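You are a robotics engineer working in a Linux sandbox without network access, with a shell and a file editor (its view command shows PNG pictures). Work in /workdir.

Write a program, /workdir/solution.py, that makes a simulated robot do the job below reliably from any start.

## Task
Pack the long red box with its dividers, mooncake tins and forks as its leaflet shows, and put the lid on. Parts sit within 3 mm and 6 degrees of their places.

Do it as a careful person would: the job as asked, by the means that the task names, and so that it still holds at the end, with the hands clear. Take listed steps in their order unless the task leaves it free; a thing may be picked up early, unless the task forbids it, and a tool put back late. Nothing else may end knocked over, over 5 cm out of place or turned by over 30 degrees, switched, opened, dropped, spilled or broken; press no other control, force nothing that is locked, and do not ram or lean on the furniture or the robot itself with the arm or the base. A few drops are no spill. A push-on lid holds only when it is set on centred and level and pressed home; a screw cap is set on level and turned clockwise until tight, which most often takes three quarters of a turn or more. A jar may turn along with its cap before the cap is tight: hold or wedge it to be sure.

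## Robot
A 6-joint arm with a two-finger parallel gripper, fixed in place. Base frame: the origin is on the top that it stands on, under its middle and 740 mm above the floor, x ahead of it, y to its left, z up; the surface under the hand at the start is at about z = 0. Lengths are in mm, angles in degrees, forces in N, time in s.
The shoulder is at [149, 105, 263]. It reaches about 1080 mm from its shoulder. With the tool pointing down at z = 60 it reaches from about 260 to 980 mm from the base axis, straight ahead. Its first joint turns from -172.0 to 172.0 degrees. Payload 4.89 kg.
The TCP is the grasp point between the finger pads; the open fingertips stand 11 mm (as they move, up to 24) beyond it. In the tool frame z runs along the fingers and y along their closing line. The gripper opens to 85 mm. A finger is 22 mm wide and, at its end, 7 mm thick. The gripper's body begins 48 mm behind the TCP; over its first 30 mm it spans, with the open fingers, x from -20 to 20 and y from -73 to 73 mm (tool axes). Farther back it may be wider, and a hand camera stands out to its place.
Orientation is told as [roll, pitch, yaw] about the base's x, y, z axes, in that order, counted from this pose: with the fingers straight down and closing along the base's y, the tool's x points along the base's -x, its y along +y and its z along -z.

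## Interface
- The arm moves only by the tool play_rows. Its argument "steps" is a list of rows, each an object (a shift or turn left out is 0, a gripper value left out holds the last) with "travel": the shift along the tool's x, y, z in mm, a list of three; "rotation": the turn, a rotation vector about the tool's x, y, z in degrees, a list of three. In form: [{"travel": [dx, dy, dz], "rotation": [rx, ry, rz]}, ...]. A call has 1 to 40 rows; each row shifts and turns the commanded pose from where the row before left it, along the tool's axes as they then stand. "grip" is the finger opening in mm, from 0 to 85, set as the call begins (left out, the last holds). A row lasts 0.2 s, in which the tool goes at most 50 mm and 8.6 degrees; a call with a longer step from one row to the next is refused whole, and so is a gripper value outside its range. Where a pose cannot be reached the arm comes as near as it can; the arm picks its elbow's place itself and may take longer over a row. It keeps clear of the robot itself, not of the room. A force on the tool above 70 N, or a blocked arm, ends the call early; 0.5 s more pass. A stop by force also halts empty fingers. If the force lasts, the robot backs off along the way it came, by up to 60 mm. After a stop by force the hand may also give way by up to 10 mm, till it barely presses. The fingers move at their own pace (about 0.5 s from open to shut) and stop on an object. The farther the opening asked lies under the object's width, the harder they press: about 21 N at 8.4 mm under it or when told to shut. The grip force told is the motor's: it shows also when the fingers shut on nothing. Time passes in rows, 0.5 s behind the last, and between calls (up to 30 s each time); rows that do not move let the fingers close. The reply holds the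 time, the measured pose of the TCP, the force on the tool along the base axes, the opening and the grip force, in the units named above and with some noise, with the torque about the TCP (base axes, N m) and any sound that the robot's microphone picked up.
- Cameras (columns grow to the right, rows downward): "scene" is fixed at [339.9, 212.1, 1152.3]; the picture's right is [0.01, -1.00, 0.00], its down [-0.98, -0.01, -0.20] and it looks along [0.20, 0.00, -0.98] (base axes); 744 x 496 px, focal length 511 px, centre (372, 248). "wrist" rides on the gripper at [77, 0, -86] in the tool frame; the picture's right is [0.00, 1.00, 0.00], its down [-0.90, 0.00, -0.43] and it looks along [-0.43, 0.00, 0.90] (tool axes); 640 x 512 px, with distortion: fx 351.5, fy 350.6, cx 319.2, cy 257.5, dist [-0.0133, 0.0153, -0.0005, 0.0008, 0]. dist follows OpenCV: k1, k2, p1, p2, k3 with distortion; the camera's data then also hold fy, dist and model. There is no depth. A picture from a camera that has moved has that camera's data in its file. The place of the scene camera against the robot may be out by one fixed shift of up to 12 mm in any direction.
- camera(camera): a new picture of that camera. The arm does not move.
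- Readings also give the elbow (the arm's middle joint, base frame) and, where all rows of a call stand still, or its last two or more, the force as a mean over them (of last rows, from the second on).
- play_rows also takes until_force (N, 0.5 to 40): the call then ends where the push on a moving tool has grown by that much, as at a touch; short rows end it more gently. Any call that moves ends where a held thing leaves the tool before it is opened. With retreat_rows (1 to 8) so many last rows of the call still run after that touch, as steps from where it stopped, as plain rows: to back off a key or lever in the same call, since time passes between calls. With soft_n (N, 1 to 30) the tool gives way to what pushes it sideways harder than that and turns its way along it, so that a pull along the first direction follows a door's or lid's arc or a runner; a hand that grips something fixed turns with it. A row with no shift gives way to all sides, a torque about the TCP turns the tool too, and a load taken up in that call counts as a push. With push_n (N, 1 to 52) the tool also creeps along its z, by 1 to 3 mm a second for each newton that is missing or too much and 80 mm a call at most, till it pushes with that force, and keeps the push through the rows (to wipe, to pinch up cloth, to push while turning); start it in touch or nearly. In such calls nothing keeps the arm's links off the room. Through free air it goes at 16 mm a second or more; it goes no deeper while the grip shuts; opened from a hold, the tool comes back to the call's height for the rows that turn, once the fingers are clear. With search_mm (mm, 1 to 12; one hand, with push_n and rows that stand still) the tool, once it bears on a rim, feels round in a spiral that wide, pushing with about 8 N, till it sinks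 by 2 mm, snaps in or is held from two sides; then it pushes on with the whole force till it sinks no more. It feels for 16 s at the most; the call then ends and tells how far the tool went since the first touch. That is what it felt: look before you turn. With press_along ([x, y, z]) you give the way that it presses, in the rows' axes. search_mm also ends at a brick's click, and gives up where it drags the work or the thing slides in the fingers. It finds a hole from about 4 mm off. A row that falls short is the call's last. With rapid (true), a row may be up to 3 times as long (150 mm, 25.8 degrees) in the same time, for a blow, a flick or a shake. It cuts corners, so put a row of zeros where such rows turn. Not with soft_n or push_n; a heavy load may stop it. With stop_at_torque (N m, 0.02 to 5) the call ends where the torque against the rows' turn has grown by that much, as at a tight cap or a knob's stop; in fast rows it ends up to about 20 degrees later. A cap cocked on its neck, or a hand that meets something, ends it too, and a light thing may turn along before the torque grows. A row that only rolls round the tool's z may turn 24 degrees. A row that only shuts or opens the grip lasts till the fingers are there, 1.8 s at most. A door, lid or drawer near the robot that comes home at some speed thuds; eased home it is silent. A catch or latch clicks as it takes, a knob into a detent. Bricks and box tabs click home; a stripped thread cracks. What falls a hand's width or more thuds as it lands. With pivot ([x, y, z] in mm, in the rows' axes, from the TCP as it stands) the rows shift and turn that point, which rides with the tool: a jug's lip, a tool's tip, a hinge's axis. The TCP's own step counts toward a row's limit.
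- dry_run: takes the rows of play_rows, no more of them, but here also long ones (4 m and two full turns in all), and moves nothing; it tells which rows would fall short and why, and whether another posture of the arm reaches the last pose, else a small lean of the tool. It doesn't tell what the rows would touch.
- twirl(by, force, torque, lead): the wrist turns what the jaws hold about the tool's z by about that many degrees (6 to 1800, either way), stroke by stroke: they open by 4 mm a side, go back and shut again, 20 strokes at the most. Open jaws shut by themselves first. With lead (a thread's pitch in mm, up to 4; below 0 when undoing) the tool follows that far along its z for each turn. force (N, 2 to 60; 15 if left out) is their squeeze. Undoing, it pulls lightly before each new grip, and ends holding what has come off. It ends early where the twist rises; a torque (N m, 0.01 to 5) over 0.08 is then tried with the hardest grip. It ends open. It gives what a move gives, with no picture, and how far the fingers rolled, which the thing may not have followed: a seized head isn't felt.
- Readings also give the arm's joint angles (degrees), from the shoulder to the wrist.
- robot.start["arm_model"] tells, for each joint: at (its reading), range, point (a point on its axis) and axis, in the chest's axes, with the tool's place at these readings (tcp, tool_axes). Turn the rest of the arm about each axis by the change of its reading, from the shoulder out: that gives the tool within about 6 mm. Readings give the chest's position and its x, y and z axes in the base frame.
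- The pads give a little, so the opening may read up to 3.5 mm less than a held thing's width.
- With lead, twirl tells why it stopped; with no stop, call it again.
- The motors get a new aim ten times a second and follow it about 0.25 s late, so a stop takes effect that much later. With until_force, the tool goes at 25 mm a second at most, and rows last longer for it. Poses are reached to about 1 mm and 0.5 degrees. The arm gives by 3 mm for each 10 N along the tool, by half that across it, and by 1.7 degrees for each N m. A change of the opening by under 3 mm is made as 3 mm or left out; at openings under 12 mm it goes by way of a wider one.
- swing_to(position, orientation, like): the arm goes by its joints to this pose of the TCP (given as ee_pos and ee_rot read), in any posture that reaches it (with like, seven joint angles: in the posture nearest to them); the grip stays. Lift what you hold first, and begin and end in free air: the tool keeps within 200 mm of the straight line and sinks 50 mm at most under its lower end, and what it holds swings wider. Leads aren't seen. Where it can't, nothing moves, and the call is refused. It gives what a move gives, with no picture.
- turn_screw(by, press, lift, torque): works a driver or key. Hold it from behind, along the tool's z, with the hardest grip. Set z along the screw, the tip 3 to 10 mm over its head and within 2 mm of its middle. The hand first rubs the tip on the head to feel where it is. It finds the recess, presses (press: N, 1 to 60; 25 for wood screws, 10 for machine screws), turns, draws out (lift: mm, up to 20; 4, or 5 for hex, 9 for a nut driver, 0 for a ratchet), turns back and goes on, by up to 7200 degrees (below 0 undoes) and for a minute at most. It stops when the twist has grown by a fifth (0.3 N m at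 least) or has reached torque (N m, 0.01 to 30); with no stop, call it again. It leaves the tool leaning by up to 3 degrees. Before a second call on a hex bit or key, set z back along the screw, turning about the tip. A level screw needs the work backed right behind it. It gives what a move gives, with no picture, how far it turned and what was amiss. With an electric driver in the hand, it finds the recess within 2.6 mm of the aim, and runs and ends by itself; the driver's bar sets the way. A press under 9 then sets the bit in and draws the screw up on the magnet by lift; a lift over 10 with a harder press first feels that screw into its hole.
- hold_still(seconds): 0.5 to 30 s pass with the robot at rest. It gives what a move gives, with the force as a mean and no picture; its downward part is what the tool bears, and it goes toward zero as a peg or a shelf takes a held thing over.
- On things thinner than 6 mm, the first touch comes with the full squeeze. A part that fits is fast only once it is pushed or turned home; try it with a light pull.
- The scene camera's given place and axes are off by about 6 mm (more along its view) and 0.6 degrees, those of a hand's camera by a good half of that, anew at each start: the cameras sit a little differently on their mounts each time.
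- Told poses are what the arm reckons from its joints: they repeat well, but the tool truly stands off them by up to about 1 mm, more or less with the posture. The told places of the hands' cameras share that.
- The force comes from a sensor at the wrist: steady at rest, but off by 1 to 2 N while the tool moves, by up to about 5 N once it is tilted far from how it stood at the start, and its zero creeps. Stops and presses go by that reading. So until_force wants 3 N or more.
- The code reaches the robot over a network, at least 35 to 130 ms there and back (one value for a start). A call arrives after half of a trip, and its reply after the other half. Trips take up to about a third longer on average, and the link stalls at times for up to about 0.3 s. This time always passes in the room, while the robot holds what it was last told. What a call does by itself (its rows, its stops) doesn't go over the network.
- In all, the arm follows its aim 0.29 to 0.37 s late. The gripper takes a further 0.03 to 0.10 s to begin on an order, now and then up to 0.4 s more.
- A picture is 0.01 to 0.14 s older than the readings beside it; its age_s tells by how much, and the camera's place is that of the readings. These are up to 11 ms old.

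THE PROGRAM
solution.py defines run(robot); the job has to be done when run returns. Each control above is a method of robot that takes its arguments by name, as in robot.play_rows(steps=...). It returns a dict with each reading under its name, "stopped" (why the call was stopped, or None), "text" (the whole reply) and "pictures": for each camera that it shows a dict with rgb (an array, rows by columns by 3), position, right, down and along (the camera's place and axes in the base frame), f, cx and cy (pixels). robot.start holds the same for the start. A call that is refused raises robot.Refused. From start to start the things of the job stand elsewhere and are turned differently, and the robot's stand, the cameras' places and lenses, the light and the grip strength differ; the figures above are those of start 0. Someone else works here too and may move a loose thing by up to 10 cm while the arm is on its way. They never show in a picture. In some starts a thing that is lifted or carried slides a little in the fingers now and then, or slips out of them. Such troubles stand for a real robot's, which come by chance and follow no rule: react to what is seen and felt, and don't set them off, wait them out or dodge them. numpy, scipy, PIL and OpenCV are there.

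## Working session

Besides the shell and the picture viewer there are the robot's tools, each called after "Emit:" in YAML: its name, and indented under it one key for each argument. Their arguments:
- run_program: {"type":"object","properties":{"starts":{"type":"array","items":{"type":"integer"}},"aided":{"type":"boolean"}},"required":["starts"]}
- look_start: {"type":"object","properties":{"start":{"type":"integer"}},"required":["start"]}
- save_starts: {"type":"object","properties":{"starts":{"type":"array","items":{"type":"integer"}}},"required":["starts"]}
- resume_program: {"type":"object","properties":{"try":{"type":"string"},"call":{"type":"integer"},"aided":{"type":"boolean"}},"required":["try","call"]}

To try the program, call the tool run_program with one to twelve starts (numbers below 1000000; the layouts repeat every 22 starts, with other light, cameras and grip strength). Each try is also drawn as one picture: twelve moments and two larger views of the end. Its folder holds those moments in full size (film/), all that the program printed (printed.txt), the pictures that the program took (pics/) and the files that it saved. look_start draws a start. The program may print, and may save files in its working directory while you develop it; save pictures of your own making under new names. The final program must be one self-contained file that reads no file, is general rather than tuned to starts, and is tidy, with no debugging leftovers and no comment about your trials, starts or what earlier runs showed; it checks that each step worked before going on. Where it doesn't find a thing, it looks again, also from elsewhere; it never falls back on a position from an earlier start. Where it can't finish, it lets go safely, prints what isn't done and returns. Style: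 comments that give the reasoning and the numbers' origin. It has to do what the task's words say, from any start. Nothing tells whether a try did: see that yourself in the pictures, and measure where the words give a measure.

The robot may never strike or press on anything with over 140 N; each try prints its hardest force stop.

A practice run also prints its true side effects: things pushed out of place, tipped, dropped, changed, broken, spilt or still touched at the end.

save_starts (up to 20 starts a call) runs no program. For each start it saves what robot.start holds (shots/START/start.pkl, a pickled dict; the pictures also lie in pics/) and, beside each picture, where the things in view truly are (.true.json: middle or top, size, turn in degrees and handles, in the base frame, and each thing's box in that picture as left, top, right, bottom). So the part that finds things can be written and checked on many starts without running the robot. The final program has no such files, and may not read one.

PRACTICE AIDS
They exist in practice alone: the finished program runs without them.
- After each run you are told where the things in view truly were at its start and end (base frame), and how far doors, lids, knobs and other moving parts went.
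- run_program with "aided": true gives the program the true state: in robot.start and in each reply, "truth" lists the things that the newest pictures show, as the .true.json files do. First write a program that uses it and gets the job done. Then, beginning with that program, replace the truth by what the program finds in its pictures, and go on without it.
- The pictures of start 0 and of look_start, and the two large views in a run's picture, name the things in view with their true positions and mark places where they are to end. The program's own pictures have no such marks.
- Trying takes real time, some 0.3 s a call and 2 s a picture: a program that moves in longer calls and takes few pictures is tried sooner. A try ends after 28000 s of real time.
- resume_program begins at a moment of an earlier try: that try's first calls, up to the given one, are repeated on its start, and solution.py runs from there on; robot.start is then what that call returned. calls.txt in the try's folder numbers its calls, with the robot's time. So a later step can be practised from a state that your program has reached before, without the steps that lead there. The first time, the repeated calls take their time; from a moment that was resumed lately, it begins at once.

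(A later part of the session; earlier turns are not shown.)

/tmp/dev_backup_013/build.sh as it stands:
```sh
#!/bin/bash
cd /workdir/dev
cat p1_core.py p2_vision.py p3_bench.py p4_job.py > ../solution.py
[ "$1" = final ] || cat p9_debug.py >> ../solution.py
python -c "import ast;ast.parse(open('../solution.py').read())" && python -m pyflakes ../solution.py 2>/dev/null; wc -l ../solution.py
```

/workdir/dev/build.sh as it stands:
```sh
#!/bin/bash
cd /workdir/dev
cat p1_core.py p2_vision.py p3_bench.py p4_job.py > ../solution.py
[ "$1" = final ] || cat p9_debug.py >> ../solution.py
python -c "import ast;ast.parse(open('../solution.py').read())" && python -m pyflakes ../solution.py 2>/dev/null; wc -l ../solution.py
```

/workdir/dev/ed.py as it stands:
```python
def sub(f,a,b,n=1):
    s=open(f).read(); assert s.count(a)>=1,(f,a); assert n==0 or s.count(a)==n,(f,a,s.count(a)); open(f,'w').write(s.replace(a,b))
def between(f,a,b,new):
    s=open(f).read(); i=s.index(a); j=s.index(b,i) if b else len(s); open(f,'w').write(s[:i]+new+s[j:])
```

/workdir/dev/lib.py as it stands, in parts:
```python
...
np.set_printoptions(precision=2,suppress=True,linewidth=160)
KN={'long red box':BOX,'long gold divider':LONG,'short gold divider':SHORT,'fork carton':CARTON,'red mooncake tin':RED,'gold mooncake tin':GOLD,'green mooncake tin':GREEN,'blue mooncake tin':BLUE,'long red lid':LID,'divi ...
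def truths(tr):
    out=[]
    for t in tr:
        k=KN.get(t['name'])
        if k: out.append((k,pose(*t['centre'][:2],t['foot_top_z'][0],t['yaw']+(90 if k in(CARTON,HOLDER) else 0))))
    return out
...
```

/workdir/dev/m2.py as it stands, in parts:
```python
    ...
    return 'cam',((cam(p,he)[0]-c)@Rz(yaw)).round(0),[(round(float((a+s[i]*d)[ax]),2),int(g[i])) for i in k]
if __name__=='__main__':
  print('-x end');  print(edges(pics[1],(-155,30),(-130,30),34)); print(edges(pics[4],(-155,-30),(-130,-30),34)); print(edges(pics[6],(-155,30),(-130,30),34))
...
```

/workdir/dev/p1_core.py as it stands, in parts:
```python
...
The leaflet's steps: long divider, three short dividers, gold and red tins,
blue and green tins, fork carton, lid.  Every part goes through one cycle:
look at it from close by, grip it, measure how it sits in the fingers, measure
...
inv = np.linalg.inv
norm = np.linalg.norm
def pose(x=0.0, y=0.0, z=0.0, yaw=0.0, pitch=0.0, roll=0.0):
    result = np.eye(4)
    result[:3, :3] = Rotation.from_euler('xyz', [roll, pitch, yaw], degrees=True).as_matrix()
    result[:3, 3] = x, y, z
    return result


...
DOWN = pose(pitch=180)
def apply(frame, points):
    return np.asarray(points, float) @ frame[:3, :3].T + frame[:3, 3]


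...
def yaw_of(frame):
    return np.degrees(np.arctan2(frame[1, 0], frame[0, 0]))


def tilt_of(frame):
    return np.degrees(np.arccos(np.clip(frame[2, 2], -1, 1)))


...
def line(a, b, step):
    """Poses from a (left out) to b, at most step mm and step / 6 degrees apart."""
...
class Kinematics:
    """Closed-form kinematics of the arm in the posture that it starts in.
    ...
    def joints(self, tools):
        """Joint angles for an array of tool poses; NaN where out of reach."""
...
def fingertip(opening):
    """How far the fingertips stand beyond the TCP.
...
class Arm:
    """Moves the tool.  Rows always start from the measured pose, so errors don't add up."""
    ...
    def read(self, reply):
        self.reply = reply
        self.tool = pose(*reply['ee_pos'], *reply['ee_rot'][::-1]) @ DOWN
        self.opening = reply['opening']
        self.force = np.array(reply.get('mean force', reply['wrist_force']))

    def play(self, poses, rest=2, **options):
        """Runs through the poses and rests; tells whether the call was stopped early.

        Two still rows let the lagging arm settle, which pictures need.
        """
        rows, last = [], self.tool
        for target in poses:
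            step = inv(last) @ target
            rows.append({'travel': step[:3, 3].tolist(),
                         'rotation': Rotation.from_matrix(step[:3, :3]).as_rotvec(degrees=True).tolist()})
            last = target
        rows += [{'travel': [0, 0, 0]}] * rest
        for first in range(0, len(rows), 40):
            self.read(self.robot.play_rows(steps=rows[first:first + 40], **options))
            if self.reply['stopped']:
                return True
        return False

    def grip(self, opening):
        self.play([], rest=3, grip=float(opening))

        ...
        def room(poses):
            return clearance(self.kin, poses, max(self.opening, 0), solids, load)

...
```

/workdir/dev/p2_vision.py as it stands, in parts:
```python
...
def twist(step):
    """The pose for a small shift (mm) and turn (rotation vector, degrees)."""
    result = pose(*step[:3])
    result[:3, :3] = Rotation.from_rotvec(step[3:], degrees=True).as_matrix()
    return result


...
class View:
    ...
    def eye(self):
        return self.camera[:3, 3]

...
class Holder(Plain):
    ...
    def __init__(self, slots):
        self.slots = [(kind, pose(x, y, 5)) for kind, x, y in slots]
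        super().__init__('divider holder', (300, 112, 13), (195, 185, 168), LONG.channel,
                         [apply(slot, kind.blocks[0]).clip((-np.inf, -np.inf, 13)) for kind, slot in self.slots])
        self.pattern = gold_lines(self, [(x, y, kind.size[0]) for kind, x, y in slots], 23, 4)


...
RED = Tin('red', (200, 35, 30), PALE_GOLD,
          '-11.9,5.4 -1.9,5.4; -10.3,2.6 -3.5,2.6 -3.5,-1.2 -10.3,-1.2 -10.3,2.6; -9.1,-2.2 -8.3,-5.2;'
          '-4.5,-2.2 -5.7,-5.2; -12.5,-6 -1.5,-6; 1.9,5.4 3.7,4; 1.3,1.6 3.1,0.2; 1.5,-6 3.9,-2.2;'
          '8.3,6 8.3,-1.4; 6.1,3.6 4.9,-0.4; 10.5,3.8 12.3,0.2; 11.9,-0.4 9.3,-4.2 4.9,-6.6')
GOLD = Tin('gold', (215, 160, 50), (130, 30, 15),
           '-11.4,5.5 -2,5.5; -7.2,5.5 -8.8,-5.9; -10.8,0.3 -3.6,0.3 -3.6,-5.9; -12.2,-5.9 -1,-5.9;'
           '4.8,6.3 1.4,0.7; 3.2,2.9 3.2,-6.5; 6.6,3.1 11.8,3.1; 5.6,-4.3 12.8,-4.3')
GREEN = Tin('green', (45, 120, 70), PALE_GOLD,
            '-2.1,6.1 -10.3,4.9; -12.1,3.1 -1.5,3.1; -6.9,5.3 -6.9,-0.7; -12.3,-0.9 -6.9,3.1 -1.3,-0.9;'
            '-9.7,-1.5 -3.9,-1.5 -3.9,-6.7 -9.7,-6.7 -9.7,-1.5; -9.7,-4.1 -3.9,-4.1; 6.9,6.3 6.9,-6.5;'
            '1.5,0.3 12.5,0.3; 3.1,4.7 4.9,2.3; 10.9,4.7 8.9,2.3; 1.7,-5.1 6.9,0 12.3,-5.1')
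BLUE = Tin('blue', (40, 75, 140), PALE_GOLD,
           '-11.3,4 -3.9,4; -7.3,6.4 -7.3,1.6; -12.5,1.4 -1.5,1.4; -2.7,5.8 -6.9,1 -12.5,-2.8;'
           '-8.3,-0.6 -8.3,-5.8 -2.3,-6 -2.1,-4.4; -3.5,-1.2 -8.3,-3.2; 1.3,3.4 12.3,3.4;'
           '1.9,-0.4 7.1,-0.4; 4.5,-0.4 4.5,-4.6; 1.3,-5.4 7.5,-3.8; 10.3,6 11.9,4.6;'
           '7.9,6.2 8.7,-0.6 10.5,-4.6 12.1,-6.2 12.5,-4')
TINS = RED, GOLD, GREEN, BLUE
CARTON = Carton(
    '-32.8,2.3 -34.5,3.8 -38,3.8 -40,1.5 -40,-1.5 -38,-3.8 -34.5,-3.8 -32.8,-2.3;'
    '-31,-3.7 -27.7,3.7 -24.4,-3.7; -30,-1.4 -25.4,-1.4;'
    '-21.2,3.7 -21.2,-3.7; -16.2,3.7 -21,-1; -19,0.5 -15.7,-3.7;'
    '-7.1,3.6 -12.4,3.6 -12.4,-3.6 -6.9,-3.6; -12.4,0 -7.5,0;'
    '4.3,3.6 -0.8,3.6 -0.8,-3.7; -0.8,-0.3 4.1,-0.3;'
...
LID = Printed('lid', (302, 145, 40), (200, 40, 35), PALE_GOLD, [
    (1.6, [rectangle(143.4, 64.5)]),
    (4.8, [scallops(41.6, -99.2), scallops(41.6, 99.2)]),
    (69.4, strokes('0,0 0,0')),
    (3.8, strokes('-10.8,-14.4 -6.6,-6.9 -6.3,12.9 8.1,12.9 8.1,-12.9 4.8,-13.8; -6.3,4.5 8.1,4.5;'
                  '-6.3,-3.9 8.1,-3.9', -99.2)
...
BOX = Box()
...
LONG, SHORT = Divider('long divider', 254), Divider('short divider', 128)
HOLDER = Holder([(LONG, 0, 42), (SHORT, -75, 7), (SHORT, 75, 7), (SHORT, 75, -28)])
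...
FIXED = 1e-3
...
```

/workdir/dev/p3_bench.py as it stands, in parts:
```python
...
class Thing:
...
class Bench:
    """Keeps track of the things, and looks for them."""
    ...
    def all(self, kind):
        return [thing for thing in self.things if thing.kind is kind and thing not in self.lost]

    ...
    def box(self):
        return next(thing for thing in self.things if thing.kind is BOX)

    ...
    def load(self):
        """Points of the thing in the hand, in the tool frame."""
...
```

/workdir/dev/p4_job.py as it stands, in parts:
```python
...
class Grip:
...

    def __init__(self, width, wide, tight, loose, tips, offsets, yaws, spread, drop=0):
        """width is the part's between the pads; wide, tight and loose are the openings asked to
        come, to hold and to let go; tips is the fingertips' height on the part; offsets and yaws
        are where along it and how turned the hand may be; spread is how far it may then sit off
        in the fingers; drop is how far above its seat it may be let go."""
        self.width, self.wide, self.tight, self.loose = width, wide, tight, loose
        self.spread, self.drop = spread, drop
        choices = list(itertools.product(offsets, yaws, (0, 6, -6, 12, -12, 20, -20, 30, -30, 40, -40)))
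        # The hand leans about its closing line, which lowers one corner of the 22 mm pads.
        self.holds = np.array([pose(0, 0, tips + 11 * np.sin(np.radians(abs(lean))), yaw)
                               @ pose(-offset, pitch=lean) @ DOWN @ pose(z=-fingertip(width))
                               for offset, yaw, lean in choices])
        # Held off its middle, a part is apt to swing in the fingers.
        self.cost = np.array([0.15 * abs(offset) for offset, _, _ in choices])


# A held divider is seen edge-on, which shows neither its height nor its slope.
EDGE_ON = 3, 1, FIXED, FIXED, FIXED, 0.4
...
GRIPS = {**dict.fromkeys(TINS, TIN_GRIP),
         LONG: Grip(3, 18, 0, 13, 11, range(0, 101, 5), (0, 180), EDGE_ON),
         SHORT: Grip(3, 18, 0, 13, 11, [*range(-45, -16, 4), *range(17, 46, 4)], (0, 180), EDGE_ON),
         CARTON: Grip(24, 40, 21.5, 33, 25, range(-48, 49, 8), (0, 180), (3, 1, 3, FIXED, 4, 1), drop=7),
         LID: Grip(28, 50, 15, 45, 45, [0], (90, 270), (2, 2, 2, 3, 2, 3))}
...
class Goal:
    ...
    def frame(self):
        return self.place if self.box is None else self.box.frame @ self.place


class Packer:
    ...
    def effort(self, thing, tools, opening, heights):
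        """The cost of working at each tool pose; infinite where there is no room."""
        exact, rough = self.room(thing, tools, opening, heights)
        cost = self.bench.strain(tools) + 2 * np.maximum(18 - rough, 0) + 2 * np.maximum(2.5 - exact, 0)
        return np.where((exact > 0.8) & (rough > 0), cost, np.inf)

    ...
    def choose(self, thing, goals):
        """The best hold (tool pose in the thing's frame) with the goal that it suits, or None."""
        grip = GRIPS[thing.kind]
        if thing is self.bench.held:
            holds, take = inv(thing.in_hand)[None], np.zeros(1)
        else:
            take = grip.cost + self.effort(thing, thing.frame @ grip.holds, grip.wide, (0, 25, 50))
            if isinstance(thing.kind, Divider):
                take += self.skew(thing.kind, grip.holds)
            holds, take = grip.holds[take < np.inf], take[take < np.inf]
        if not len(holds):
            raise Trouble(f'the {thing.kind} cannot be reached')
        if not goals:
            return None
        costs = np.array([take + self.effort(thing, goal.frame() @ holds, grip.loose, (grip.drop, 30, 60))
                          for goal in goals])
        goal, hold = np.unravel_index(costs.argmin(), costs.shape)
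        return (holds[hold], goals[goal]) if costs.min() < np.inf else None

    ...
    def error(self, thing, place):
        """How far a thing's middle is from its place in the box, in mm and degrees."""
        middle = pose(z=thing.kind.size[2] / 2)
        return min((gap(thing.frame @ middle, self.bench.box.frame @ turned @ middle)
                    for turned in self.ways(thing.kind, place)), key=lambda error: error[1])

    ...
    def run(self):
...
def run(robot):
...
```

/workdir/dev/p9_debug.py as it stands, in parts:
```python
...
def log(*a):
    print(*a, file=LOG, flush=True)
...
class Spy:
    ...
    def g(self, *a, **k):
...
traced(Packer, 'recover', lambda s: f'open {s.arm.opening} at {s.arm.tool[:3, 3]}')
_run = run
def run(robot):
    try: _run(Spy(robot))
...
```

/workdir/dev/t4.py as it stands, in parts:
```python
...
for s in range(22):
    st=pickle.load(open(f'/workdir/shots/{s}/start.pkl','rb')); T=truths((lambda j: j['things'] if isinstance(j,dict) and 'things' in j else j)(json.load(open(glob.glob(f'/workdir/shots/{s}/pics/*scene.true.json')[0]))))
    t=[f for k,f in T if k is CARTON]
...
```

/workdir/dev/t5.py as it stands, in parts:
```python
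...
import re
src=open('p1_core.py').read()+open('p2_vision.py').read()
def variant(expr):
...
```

```bash
cd /workdir/dev && cat > ksim.py <<'EOF'
# kinematic dry run of the planner on the true layouts: ksim.py seed(0 = as is) layout...
import sys,pickle,json,glob,time,types,os
src=''.join(open(f'/workdir/dev/{f}').read() for f in ('p1_core.py','p2_vision.py','p3_bench.py','p4_job.py')); exec(src)
np.set_printoptions(precision=0,suppress=True,linewidth=170)
KN={'long red box':BOX,'long gold divider':LONG,'short gold divider':SHORT,'fork carton':CARTON,'red mooncake tin':RED,'gold mooncake tin':GOLD,'green mooncake tin':GREEN,'blue mooncake tin':BLUE,'long red lid':LID,'divider holder':HOLDER}
def layout(s):
    T=[t for f in glob.glob(f'/workdir/shots/{s}/pics/*.true.json') for t in (lambda j: j['things'] if isinstance(j,dict) and 'things' in j else j)(json.load(open(f)))]
    T=list({(t['name'],tuple(t['centre'])):t for t in T}.values())
    L=[(KN[t['name']],pose(*t['centre'][:2],t['foot_top_z'][0],t['yaw']+(90 if KN[t['name']] in(CARTON,HOLDER) else 0))) for t in T if t['name'] in KN]
    h=[f for k,f in L if k is HOLDER] or [f@pose(0,-42,-5) for k,f in L if k is LONG]
    return [(k,f) for k,f in L if k not in (HOLDER,LONG,SHORT)]+[(HOLDER,h[0])]+[(k,h[0]@sl) for k,sl in HOLDER.slots]
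class Dummy:
    def __init__(s,eye): s.eye=eye
    def hide(s,*a): pass
class Fake:
    Refused=KeyError
    def __init__(s,start):
        s.start=start; s.tool=pose(*start['ee_pos'],*start['ee_rot'][::-1])@DOWN; s.open=85; s.rows=0; s.width=0; s.kin=Kinematics(start)
    def play_rows(s,steps,grip=None,**k):
        if grip is not None: s.open=max(grip,s.width)
        for r in steps:
            rot=r.get('rotation',[0,0,0]); assert norm(r['travel'])<=50 and norm(rot)<=8.6,r
            s.tool=s.tool@twist(np.r_[r['travel'],rot]); s.rows+=1
            if np.isnan(s.kin.joints(s.tool[None])).any(): NOTE.append(f'UNREACH {s.tool[:3,3]}')
        return dict(ee_pos=s.tool[:3,3].tolist(),ee_rot=Rotation.from_matrix((s.tool@inv(DOWN))[:3,:3]).as_euler('xyz',degrees=True).tolist(),opening=s.open,wrist_force=[0,0,0],stopped=None)
def look(self,past_load=True):
    if self.held is not None: self.held.frame=self.arm.tool@self.held.in_hand
    return Dummy((self.arm.tool@self.camera)[:3,3])
Bench.look=look; Bench.confirm=lambda *a:True; Bench.recognise=lambda *a:True; Bench.survey=lambda s:None
Packer.in_hand=lambda s,t:s.bench.look(); Packer.is_placed=lambda s,t,p,v:s.error(t,p)[0]<1 and s.error(t,p)[1]<1
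Arm.feel=lambda s,g,st,l=0:not s.play(line(s.tool,g,10))
_take=Packer.take;_put=Packer.put
def take(s,t,h):
    s.arm.robot.width=GRIPS[t.kind].width; lean=tilt_of(h@DOWN); off=norm((h@pose(z=fingertip(GRIPS[t.kind].width)))[:2,3])
    if lean>15 or t.kind is CARTON and off>10: NOTE.append(f'{t.kind} lean {lean:.0f} off {off:.0f}')
    try: _take(s,t,h)
    except Trouble: NOTE.append(f'take {t.kind} {t.position}'); raise
def put(s,t,g,*a):
    if g.box is None: NOTE.append(f'regrip {t.kind}')
    _put(s,t,g,*a); s.arm.robot.width=0
Packer.take=take;Packer.put=put
def build(s,seed):
    start=pickle.load(open(f'/workdir/shots/{s}/start.pkl','rb')); P=Packer(Fake(start)); b=P.bench; b.unknown=[]
    G=np.eye(4)
    if seed:
        rng=np.random.default_rng(seed*100+s); G=pose(*rng.uniform(-40,40,2),0)@pose(*b.middle[:2],0,rng.uniform(-8,8))@pose(*-b.middle[:2])
    b.things=[Thing(k,G@f) for k,f in layout(s)]
    st=[f for f in sorted(glob.glob(f'/workdir/runs/*/state*.pkl'),key=os.path.getmtime) if int(f.split('_start')[1].split('/')[0])%22==s]
    if st: b.points=apply(G,pickle.load(open(st[-1],'rb'))['points'])
    return P
if __name__=='__main__':
  seed=int(sys.argv[1]); out=print
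  for s in map(int,sys.argv[2:]) if len(sys.argv)>2 else range(22):
    NOTE=[]; print=lambda *a:NOTE.append(' '.join(map(str,a))); t=time.time(); P=build(s,seed)
    try: P.run(); r='ok'
    except Trouble as e: r=f'FAIL {e}'
    out(s,r,f'{time.time()-t:.0f}s pts {len(P.bench.points)} rows {P.arm.robot.rows}',list(dict.fromkeys(NOTE))[:7],flush=True)
EOF
export OMP_NUM_THREADS=1; (python ksim.py 0 $(seq 0 10) > /tmp/k1.txt 2>&1 &  python ksim.py 0 $(seq 11 21) > /tmp/k2.txt 2>&1; wait); cat /tmp/k1.txt /tmp/k2.txt | cut -c1-330
```

```text
0 FAIL the fork carton could not be put in its place 20s pts 27205 rows 1296 ['short divider lean 20 off 17', 'blue tin lean 20 off 0', 'Trying again: no grip suits the fork carton']
1 ok 13s pts 23830 rows 1440 ['gold tin lean 20 off 0', 'green tin lean 30 off 0']
2 ok 15s pts 19658 rows 1386 ['green tin lean 20 off 0']
3 ok 11s pts 19452 rows 1373 ['blue tin lean 20 off 0', 'green tin lean 30 off 0']
4 ok 41s pts 17890 rows 1358 ['UNREACH [ 284. -135.   59.]', 'fork carton lean 30 off 48', 'UNREACH [  36. -457.   93.]', 'UNREACH [  36. -457.   85.]']
5 ok 29s pts 16384 rows 1394 ['gold tin lean 30 off 0', 'green tin lean 40 off 0']
6 ok 12s pts 18894 rows 1395 ['red tin lean 20 off 0', 'blue tin lean 30 off 0']
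7 ok 28s pts 21293 rows 1450 ['red tin lean 20 off 0', 'green tin lean 20 off 0']
8 ok 26s pts 17631 rows 1390 ['blue tin lean 30 off 0', 'green tin lean 20 off 0', 'fork carton lean 30 off 48']
9 ok 12s pts 16523 rows 1403 ['red tin lean 20 off 0']
10 ok 9s pts 0 rows 1413 ['gold tin lean 40 off 0', 'fork carton lean 20 off 0']
11 ok 8s pts 0 rows 1396 ['gold tin lean 30 off 0']
12 ok 7s pts 0 rows 1382 ['long divider lean 20 off 70', 'short divider lean 20 off 25', 'fork carton lean 30 off 0']
13 ok 8s pts 0 rows 1508 ['gold tin lean 30 off 0', 'blue tin lean 30 off 0']
14 ok 8s pts 0 rows 1399 ['short divider lean 20 off 17', 'red tin lean 20 off 0', 'fork carton lean 30 off 8']
15 ok 8s pts 0 rows 1369 ['gold tin lean 20 off 0', 'red tin lean 20 off 0']
16 ok 8s pts 0 rows 1486 ['gold tin lean 30 off 0']
17 ok 8s pts 0 rows 1296 ['fork carton lean 20 off 0']
18 ok 9s pts 0 rows 1320 []
19 FAIL the fork carton could not be put in its place 8s pts 0 rows 1250 ['short divider lean 20 off 17', 'gold tin lean 20 off 0', 'Trying again: the fork carton cannot be reached']
20 ok 9s pts 0 rows 1470 ['short divider lean 30 off 41', 'red tin lean 30 off 0', 'blue tin lean 20 off 0', 'fork carton lean 30 off 48']
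21 ok 8s pts 0 rows 1412 []
```

```bash
cd /workdir/dev && sed -i "s/    if st: b.points=apply(G,pickle.load(open(st\[-1\],'rb'))\['points'\])/    if st: b.points=apply(G,pickle.load(open(st[-1],'rb'))['points']); b.drop_points()/" ksim.py && cat > /tmp/a.py <<'EOF'
import sys; sys.path.insert(0,'/workdir/dev')
from ksim import *
import ksim
for s in (19,4,20,8,12,14):
    P=build(s,0); b=P.bench; t=b.all(CARTON)[0]; b.things=[x for x in b.things if x.kind not in (LONG,SHORT,*TINS)]
    g=GRIPS[CARTON]; tools=t.frame@g.holds
    reach=~np.isnan(b.arm.kin.joints(tools)[:,0]); ex,ro=P.room(t,tools,g.wide,(0,25,50))
    print(s,t.position,round(yaw_of(t.frame)),'holder',b.all(HOLDER)[0].position,'reach',reach.sum(),'of',len(reach),'ok',((ex>.8)&(ro>0)).sum(),'best',np.max(np.minimum(ex,ro)))
    ok=np.where((ex>.8)&(ro>0))[0]; e=P.effort(t,tools,g.wide,(0,25,50))+g.cost
    for i in np.argsort(e)[:4]: print('    ',(g.holds[i]@pose(z=fingertip(24)))[:3,3],round(tilt_of(g.holds[i]@DOWN)),round(float(e[i]),1),round(float(ex[i]),1),round(float(ro[i]),1))
EOF
python /tmp/a.py
```

```text
19 [ 200. -158.    9.] -104 holder [ 213. -239.    0.] reach 33 of 286 ok 0 best -8.59551481588693
     [48.  0. 25.] 0 inf -inf -inf
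     [48.  0. 26.] 6 inf -inf -inf
     [48.  0. 26.] 6 inf -inf -inf
     [48.  0. 27.] 12 inf -inf -inf
4 [  45. -398.    0.] 81 holder [ 148. -377.    0.] reach 13 of 286 ok 6 best 23.593411927307773
     [-48.   0.  31.] 30 88.8 26.7 22.9
     [-32.   0.  32.] 40 106.2 26.6 17.6
     [-40.   0.  32.] 40 109.9 26.6 21.3
     [-48.   0.  32.] 40 114.4 26.6 23.6
20 [  59. -287.    9.] -91 holder [  90. -362.    0.] reach 30 of 286 ok 24 best 22.656157698569345
     [16.  0. 31.] 30 33.9 22.7 35.7
     [24.  0. 31.] 30 35.1 22.7 35.7
     [32.  0. 31.] 30 36.3 22.7 35.7
     [16. -0. 30.] 30 37.5 22.7 35.7
8 [ 171. -189.    9.] -77 holder [ 220. -254.    0.] reach 72 of 286 ok 15 best 16.98307643790633
     [48.  0. 27.] 12 30.0 13.8 13.8
     [48. -0. 27.] 12 33.6 13.8 13.8
     [48.  0. 29.] 20 35.5 14.5 14.5
     [48. -0. 29.] 20 39.1 14.5 14.5
12 [215. -82.   9.] -56 holder [ 284. -126.    0.] reach 36 of 286 ok 36 best 22.681588324284775
     [32.  0. 29.] 20 28.0 22.7 35.7
     [40.  0. 29.] 20 28.6 22.7 35.7
     [48.  0. 29.] 20 29.2 22.7 35.7
     [32. -0. 29.] 20 31.2 22.7 35.7
14 [267. -20.   9.] -50 holder [341. -57.   0.] reach 29 of 286 ok 29 best 22.681588324284775
     [16.  0. 29.] 20 25.9 22.7 35.7
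     [24.  0. 29.] 20 26.5 22.7 35.7
     [32.  0. 29.] 20 27.2 22.7 35.7
     [40.  0. 29.] 20 27.9 22.7 35.7
```

View /workdir/shots/19/pics/000_scene.png

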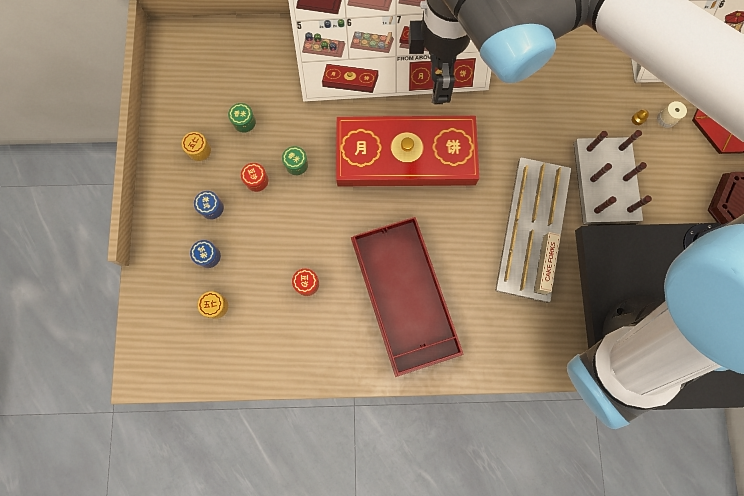

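```bash
cd /workdir/dev && grep "^take.*carton" -A8 ../runs/015_start4/log.txt | cut -c1-170 | head -9; cat > /tmp/a.py <<'EOF'
import sys; sys.path.insert(0,'/workdir/dev')
from ksim import *
for s in (19,4,8,20):
    P=build(s,0); b=P.bench; t=b.all(CARTON)[0]; b.things=[x for x in b.things if x.kind not in (LONG,SHORT,*TINS)]
    for rolls in ((0,),(12,-12),(24,-24)):
        ch=list(itertools.product(range(-48,49,8),(0,180),(0,6,-6,12,-12,20,-20,30,-30,40,-40),rolls))
        H=np.array([pose(0,0,25+11*np.sin(np.radians(abs(l))),y)@pose(-o,pitch=l,roll=r)@DOWN@pose(z=-fingertip(24)) for o,y,l,r in ch])
        tools=t.frame@H; e=P.effort(t,tools,40,(0,25,50))+.15*np.abs([c[0] for c in ch]); ex,ro=P.room(t,tools,40,(0,25,50))
        print(s,rolls[0],(e<np.inf).sum(),[(ch[i],round(float(e[i])),round(float(ro[i]))) for i in np.argsort(e)[:2] if e[i]<np.inf])
EOF
python /tmp/a.py
```

```text
take #386 t=720.9 cpu=75 fork carton at [  44.8 -397.9   -0. ] yaw 81.4 hold [-35.5   0.   50.6] yaw 180 lean 40
  #389 camera wrist p86
    fit[confirm] fork carton q=0.93 d=[ 0.3  0.1  0.  -0.   0.  -0. ] sd=[0. 0. 0. 0. 0. 0.]
put #396 t=738.3 cpu=75 open 23.5 grip 6.4
  #398 camera wrist p87
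    fit[in_hand] fork carton q=0.83 d=[-0.3  0.7 -0.2 -0.   0.1  0.1] sd=[0. 0. 0. 0. 0. 0.]
  put ended -0.1
locate #406 t=758.8 cpu=76 fork carton at [ 525.8 -305.3    0. ] yaw 95.4
  #409 camera wrist p88
19 0 0 []
19 12 20 [((32, 0, 20, -12), 53, 8), ((-32, 180, -20, 12), 53, 8)]
19 24 168 [((0, 180, 0, 24), 28, 18), ((0, 0, 0, -24), 28, 18)]
4 0 6 [((-48, 180, 30, 0), 89, 23), ((-32, 180, 40, 0), 106, 18)]
4 12 120 [((16, 180, 0, -12), 16, 21), ((8, 180, -6, -12), 16, 19)]
4 24 134 [((0, 180, 0, -24), 31, 16), ((0, 180, 6, -24), 31, 16)]
8 0 15 [((-48, 0, 12, 0), 30, 14), ((48, 180, -12, 0), 34, 14)]
8 12 28 [((-48, 0, 12, -12), 32, 15), ((-48, 0, 6, -12), 33, 14)]
8 24 29 [((-48, 0, 12, -24), 39, 16), ((-48, 0, 20, -24), 40, 18)]
20 0 24 [((-16, 0, 30, 0), 34, 36), ((-24, 0, 30, 0), 35, 36)]
20 12 127 [((0, 0, 6, -12), 16, 30), ((-8, 0, 6, -12), 17, 30)]
20 24 74 [((0, 0, 6, -24), 27, 25), ((-8, 0, 6, -24), 28, 25)]
```

```bash
cd /workdir/dev && python - <<'EOF'
from ed import *
f='p4_job.py'
between(f,"    def __init__(self, width, wide","# A held divider is seen edge-on",'''    def __init__(self, width, wide, tight, loose, tips, offsets, yaws, spread, drop=0, rolls=(0,)):
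        """width is the part's between the pads; wide, tight and loose are the openings asked to
        come, to hold and to let go; tips is the fingertips' height on the part; offsets, yaws and
        rolls are where along it and how turned the hand may be; spread is how far it may then sit
        off in the fingers; drop is how far above its seat it may be let go."""
        self.width, self.wide, self.tight, self.loose = width, wide, tight, loose
        self.spread, self.drop = spread, drop
        choices = list(itertools.product(offsets, yaws, (0, 6, -6, 12, -12, 20, -20, 30, -30, 40, -40), rolls))
        # The hand leans about its closing line, which lowers one corner of the 22 mm pads.
        # Rolled, it has to reach deeper for its upper finger to bear.
        self.holds = np.array([pose(0, 0, tips + 11 * np.sin(np.radians(abs(lean))) - abs(roll) / 4, yaw)
                               @ pose(-offset, pitch=lean, roll=roll) @ DOWN @ pose(z=-fingertip(width))
                               for offset, yaw, lean, roll in choices])
        # Held off its middle, a part is apt to swing in the fingers; a roll is the last resort.
        self.cost = np.array([0.15 * abs(offset) + 40 * bool(roll) for offset, _, _, roll in choices])


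''')
sub(f,"range(-48, 49, 8), (0, 180), (3, 1, 3, FIXED, 4, 1), drop=7),","range(-48, 49, 12), (0, 180), (3, 1, 3, FIXED, 4, 1), drop=7,\n                      rolls=(0, 12, -12, 20, -20)),")
sub(f,'''        costs = np.array([take + self.effort(thing, goal.frame() @ holds, grip.loose, (grip.drop, 30, 60))
                          for goal in goals])
''','''        # What is held askew is too uncertain for the box.
        askew = np.where(np.abs(holds[:, 2, 1]) > 0.17, np.inf, 0)
        costs = np.array([take + self.effort(thing, goal.frame() @ holds, grip.loose, (grip.drop, 30, 60))
                          + (askew if goal.box else 0) for goal in goals])
''')
EOF
./build.sh; export OMP_NUM_THREADS=1; (python ksim.py 0 0 4 8 19 > /tmp/k1.txt 2>&1 &  python ksim.py 0 12 14 20 10 > /tmp/k2.txt 2>&1; wait); cat /tmp/k1.txt /tmp/k2.txt | cut -c1-330
```

```text
1829 ../solution.py
0 ok 19s pts 26526 rows 1399 ['short divider lean 20 off 17', 'blue tin lean 20 off 0']
4 ok 41s pts 17890 rows 1358 ['UNREACH [ 284. -135.   59.]', 'fork carton lean 30 off 48', 'UNREACH [  36. -457.   93.]', 'UNREACH [  36. -457.   85.]']
8 ok 26s pts 17631 rows 1390 ['blue tin lean 30 off 0', 'green tin lean 20 off 0', 'fork carton lean 30 off 48']
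19 ok 9s pts 0 rows 1449 ['short divider lean 20 off 17', 'gold tin lean 20 off 0', 'fork carton lean 21 off 12', 'regrip fork carton']
12 ok 8s pts 0 rows 1382 ['long divider lean 20 off 70', 'short divider lean 20 off 25', 'fork carton lean 30 off 0']
14 ok 8s pts 0 rows 1400 ['short divider lean 20 off 17', 'red tin lean 20 off 0', 'fork carton lean 30 off 12']
20 ok 9s pts 0 rows 1470 ['short divider lean 30 off 41', 'red tin lean 30 off 0', 'blue tin lean 20 off 0', 'fork carton lean 30 off 48']
10 ok 9s pts 0 rows 1413 ['gold tin lean 40 off 0', 'fork carton lean 20 off 0']
```

```bash
cd /workdir/dev && python - <<'EOF'
from ed import *
sub('p4_job.py',"grip.wide, (0, 25, 50))","grip.wide, (0, 16, 32, 50))")
sub('p9_debug.py',"_run = run\n","""_print = print
def print(text):
    log('  >>', text)
    if 'from its place' not in text: _print(text[:110])
_run = run
""")
EOF
./build.sh
```

```text
1833 ../solution.py
```

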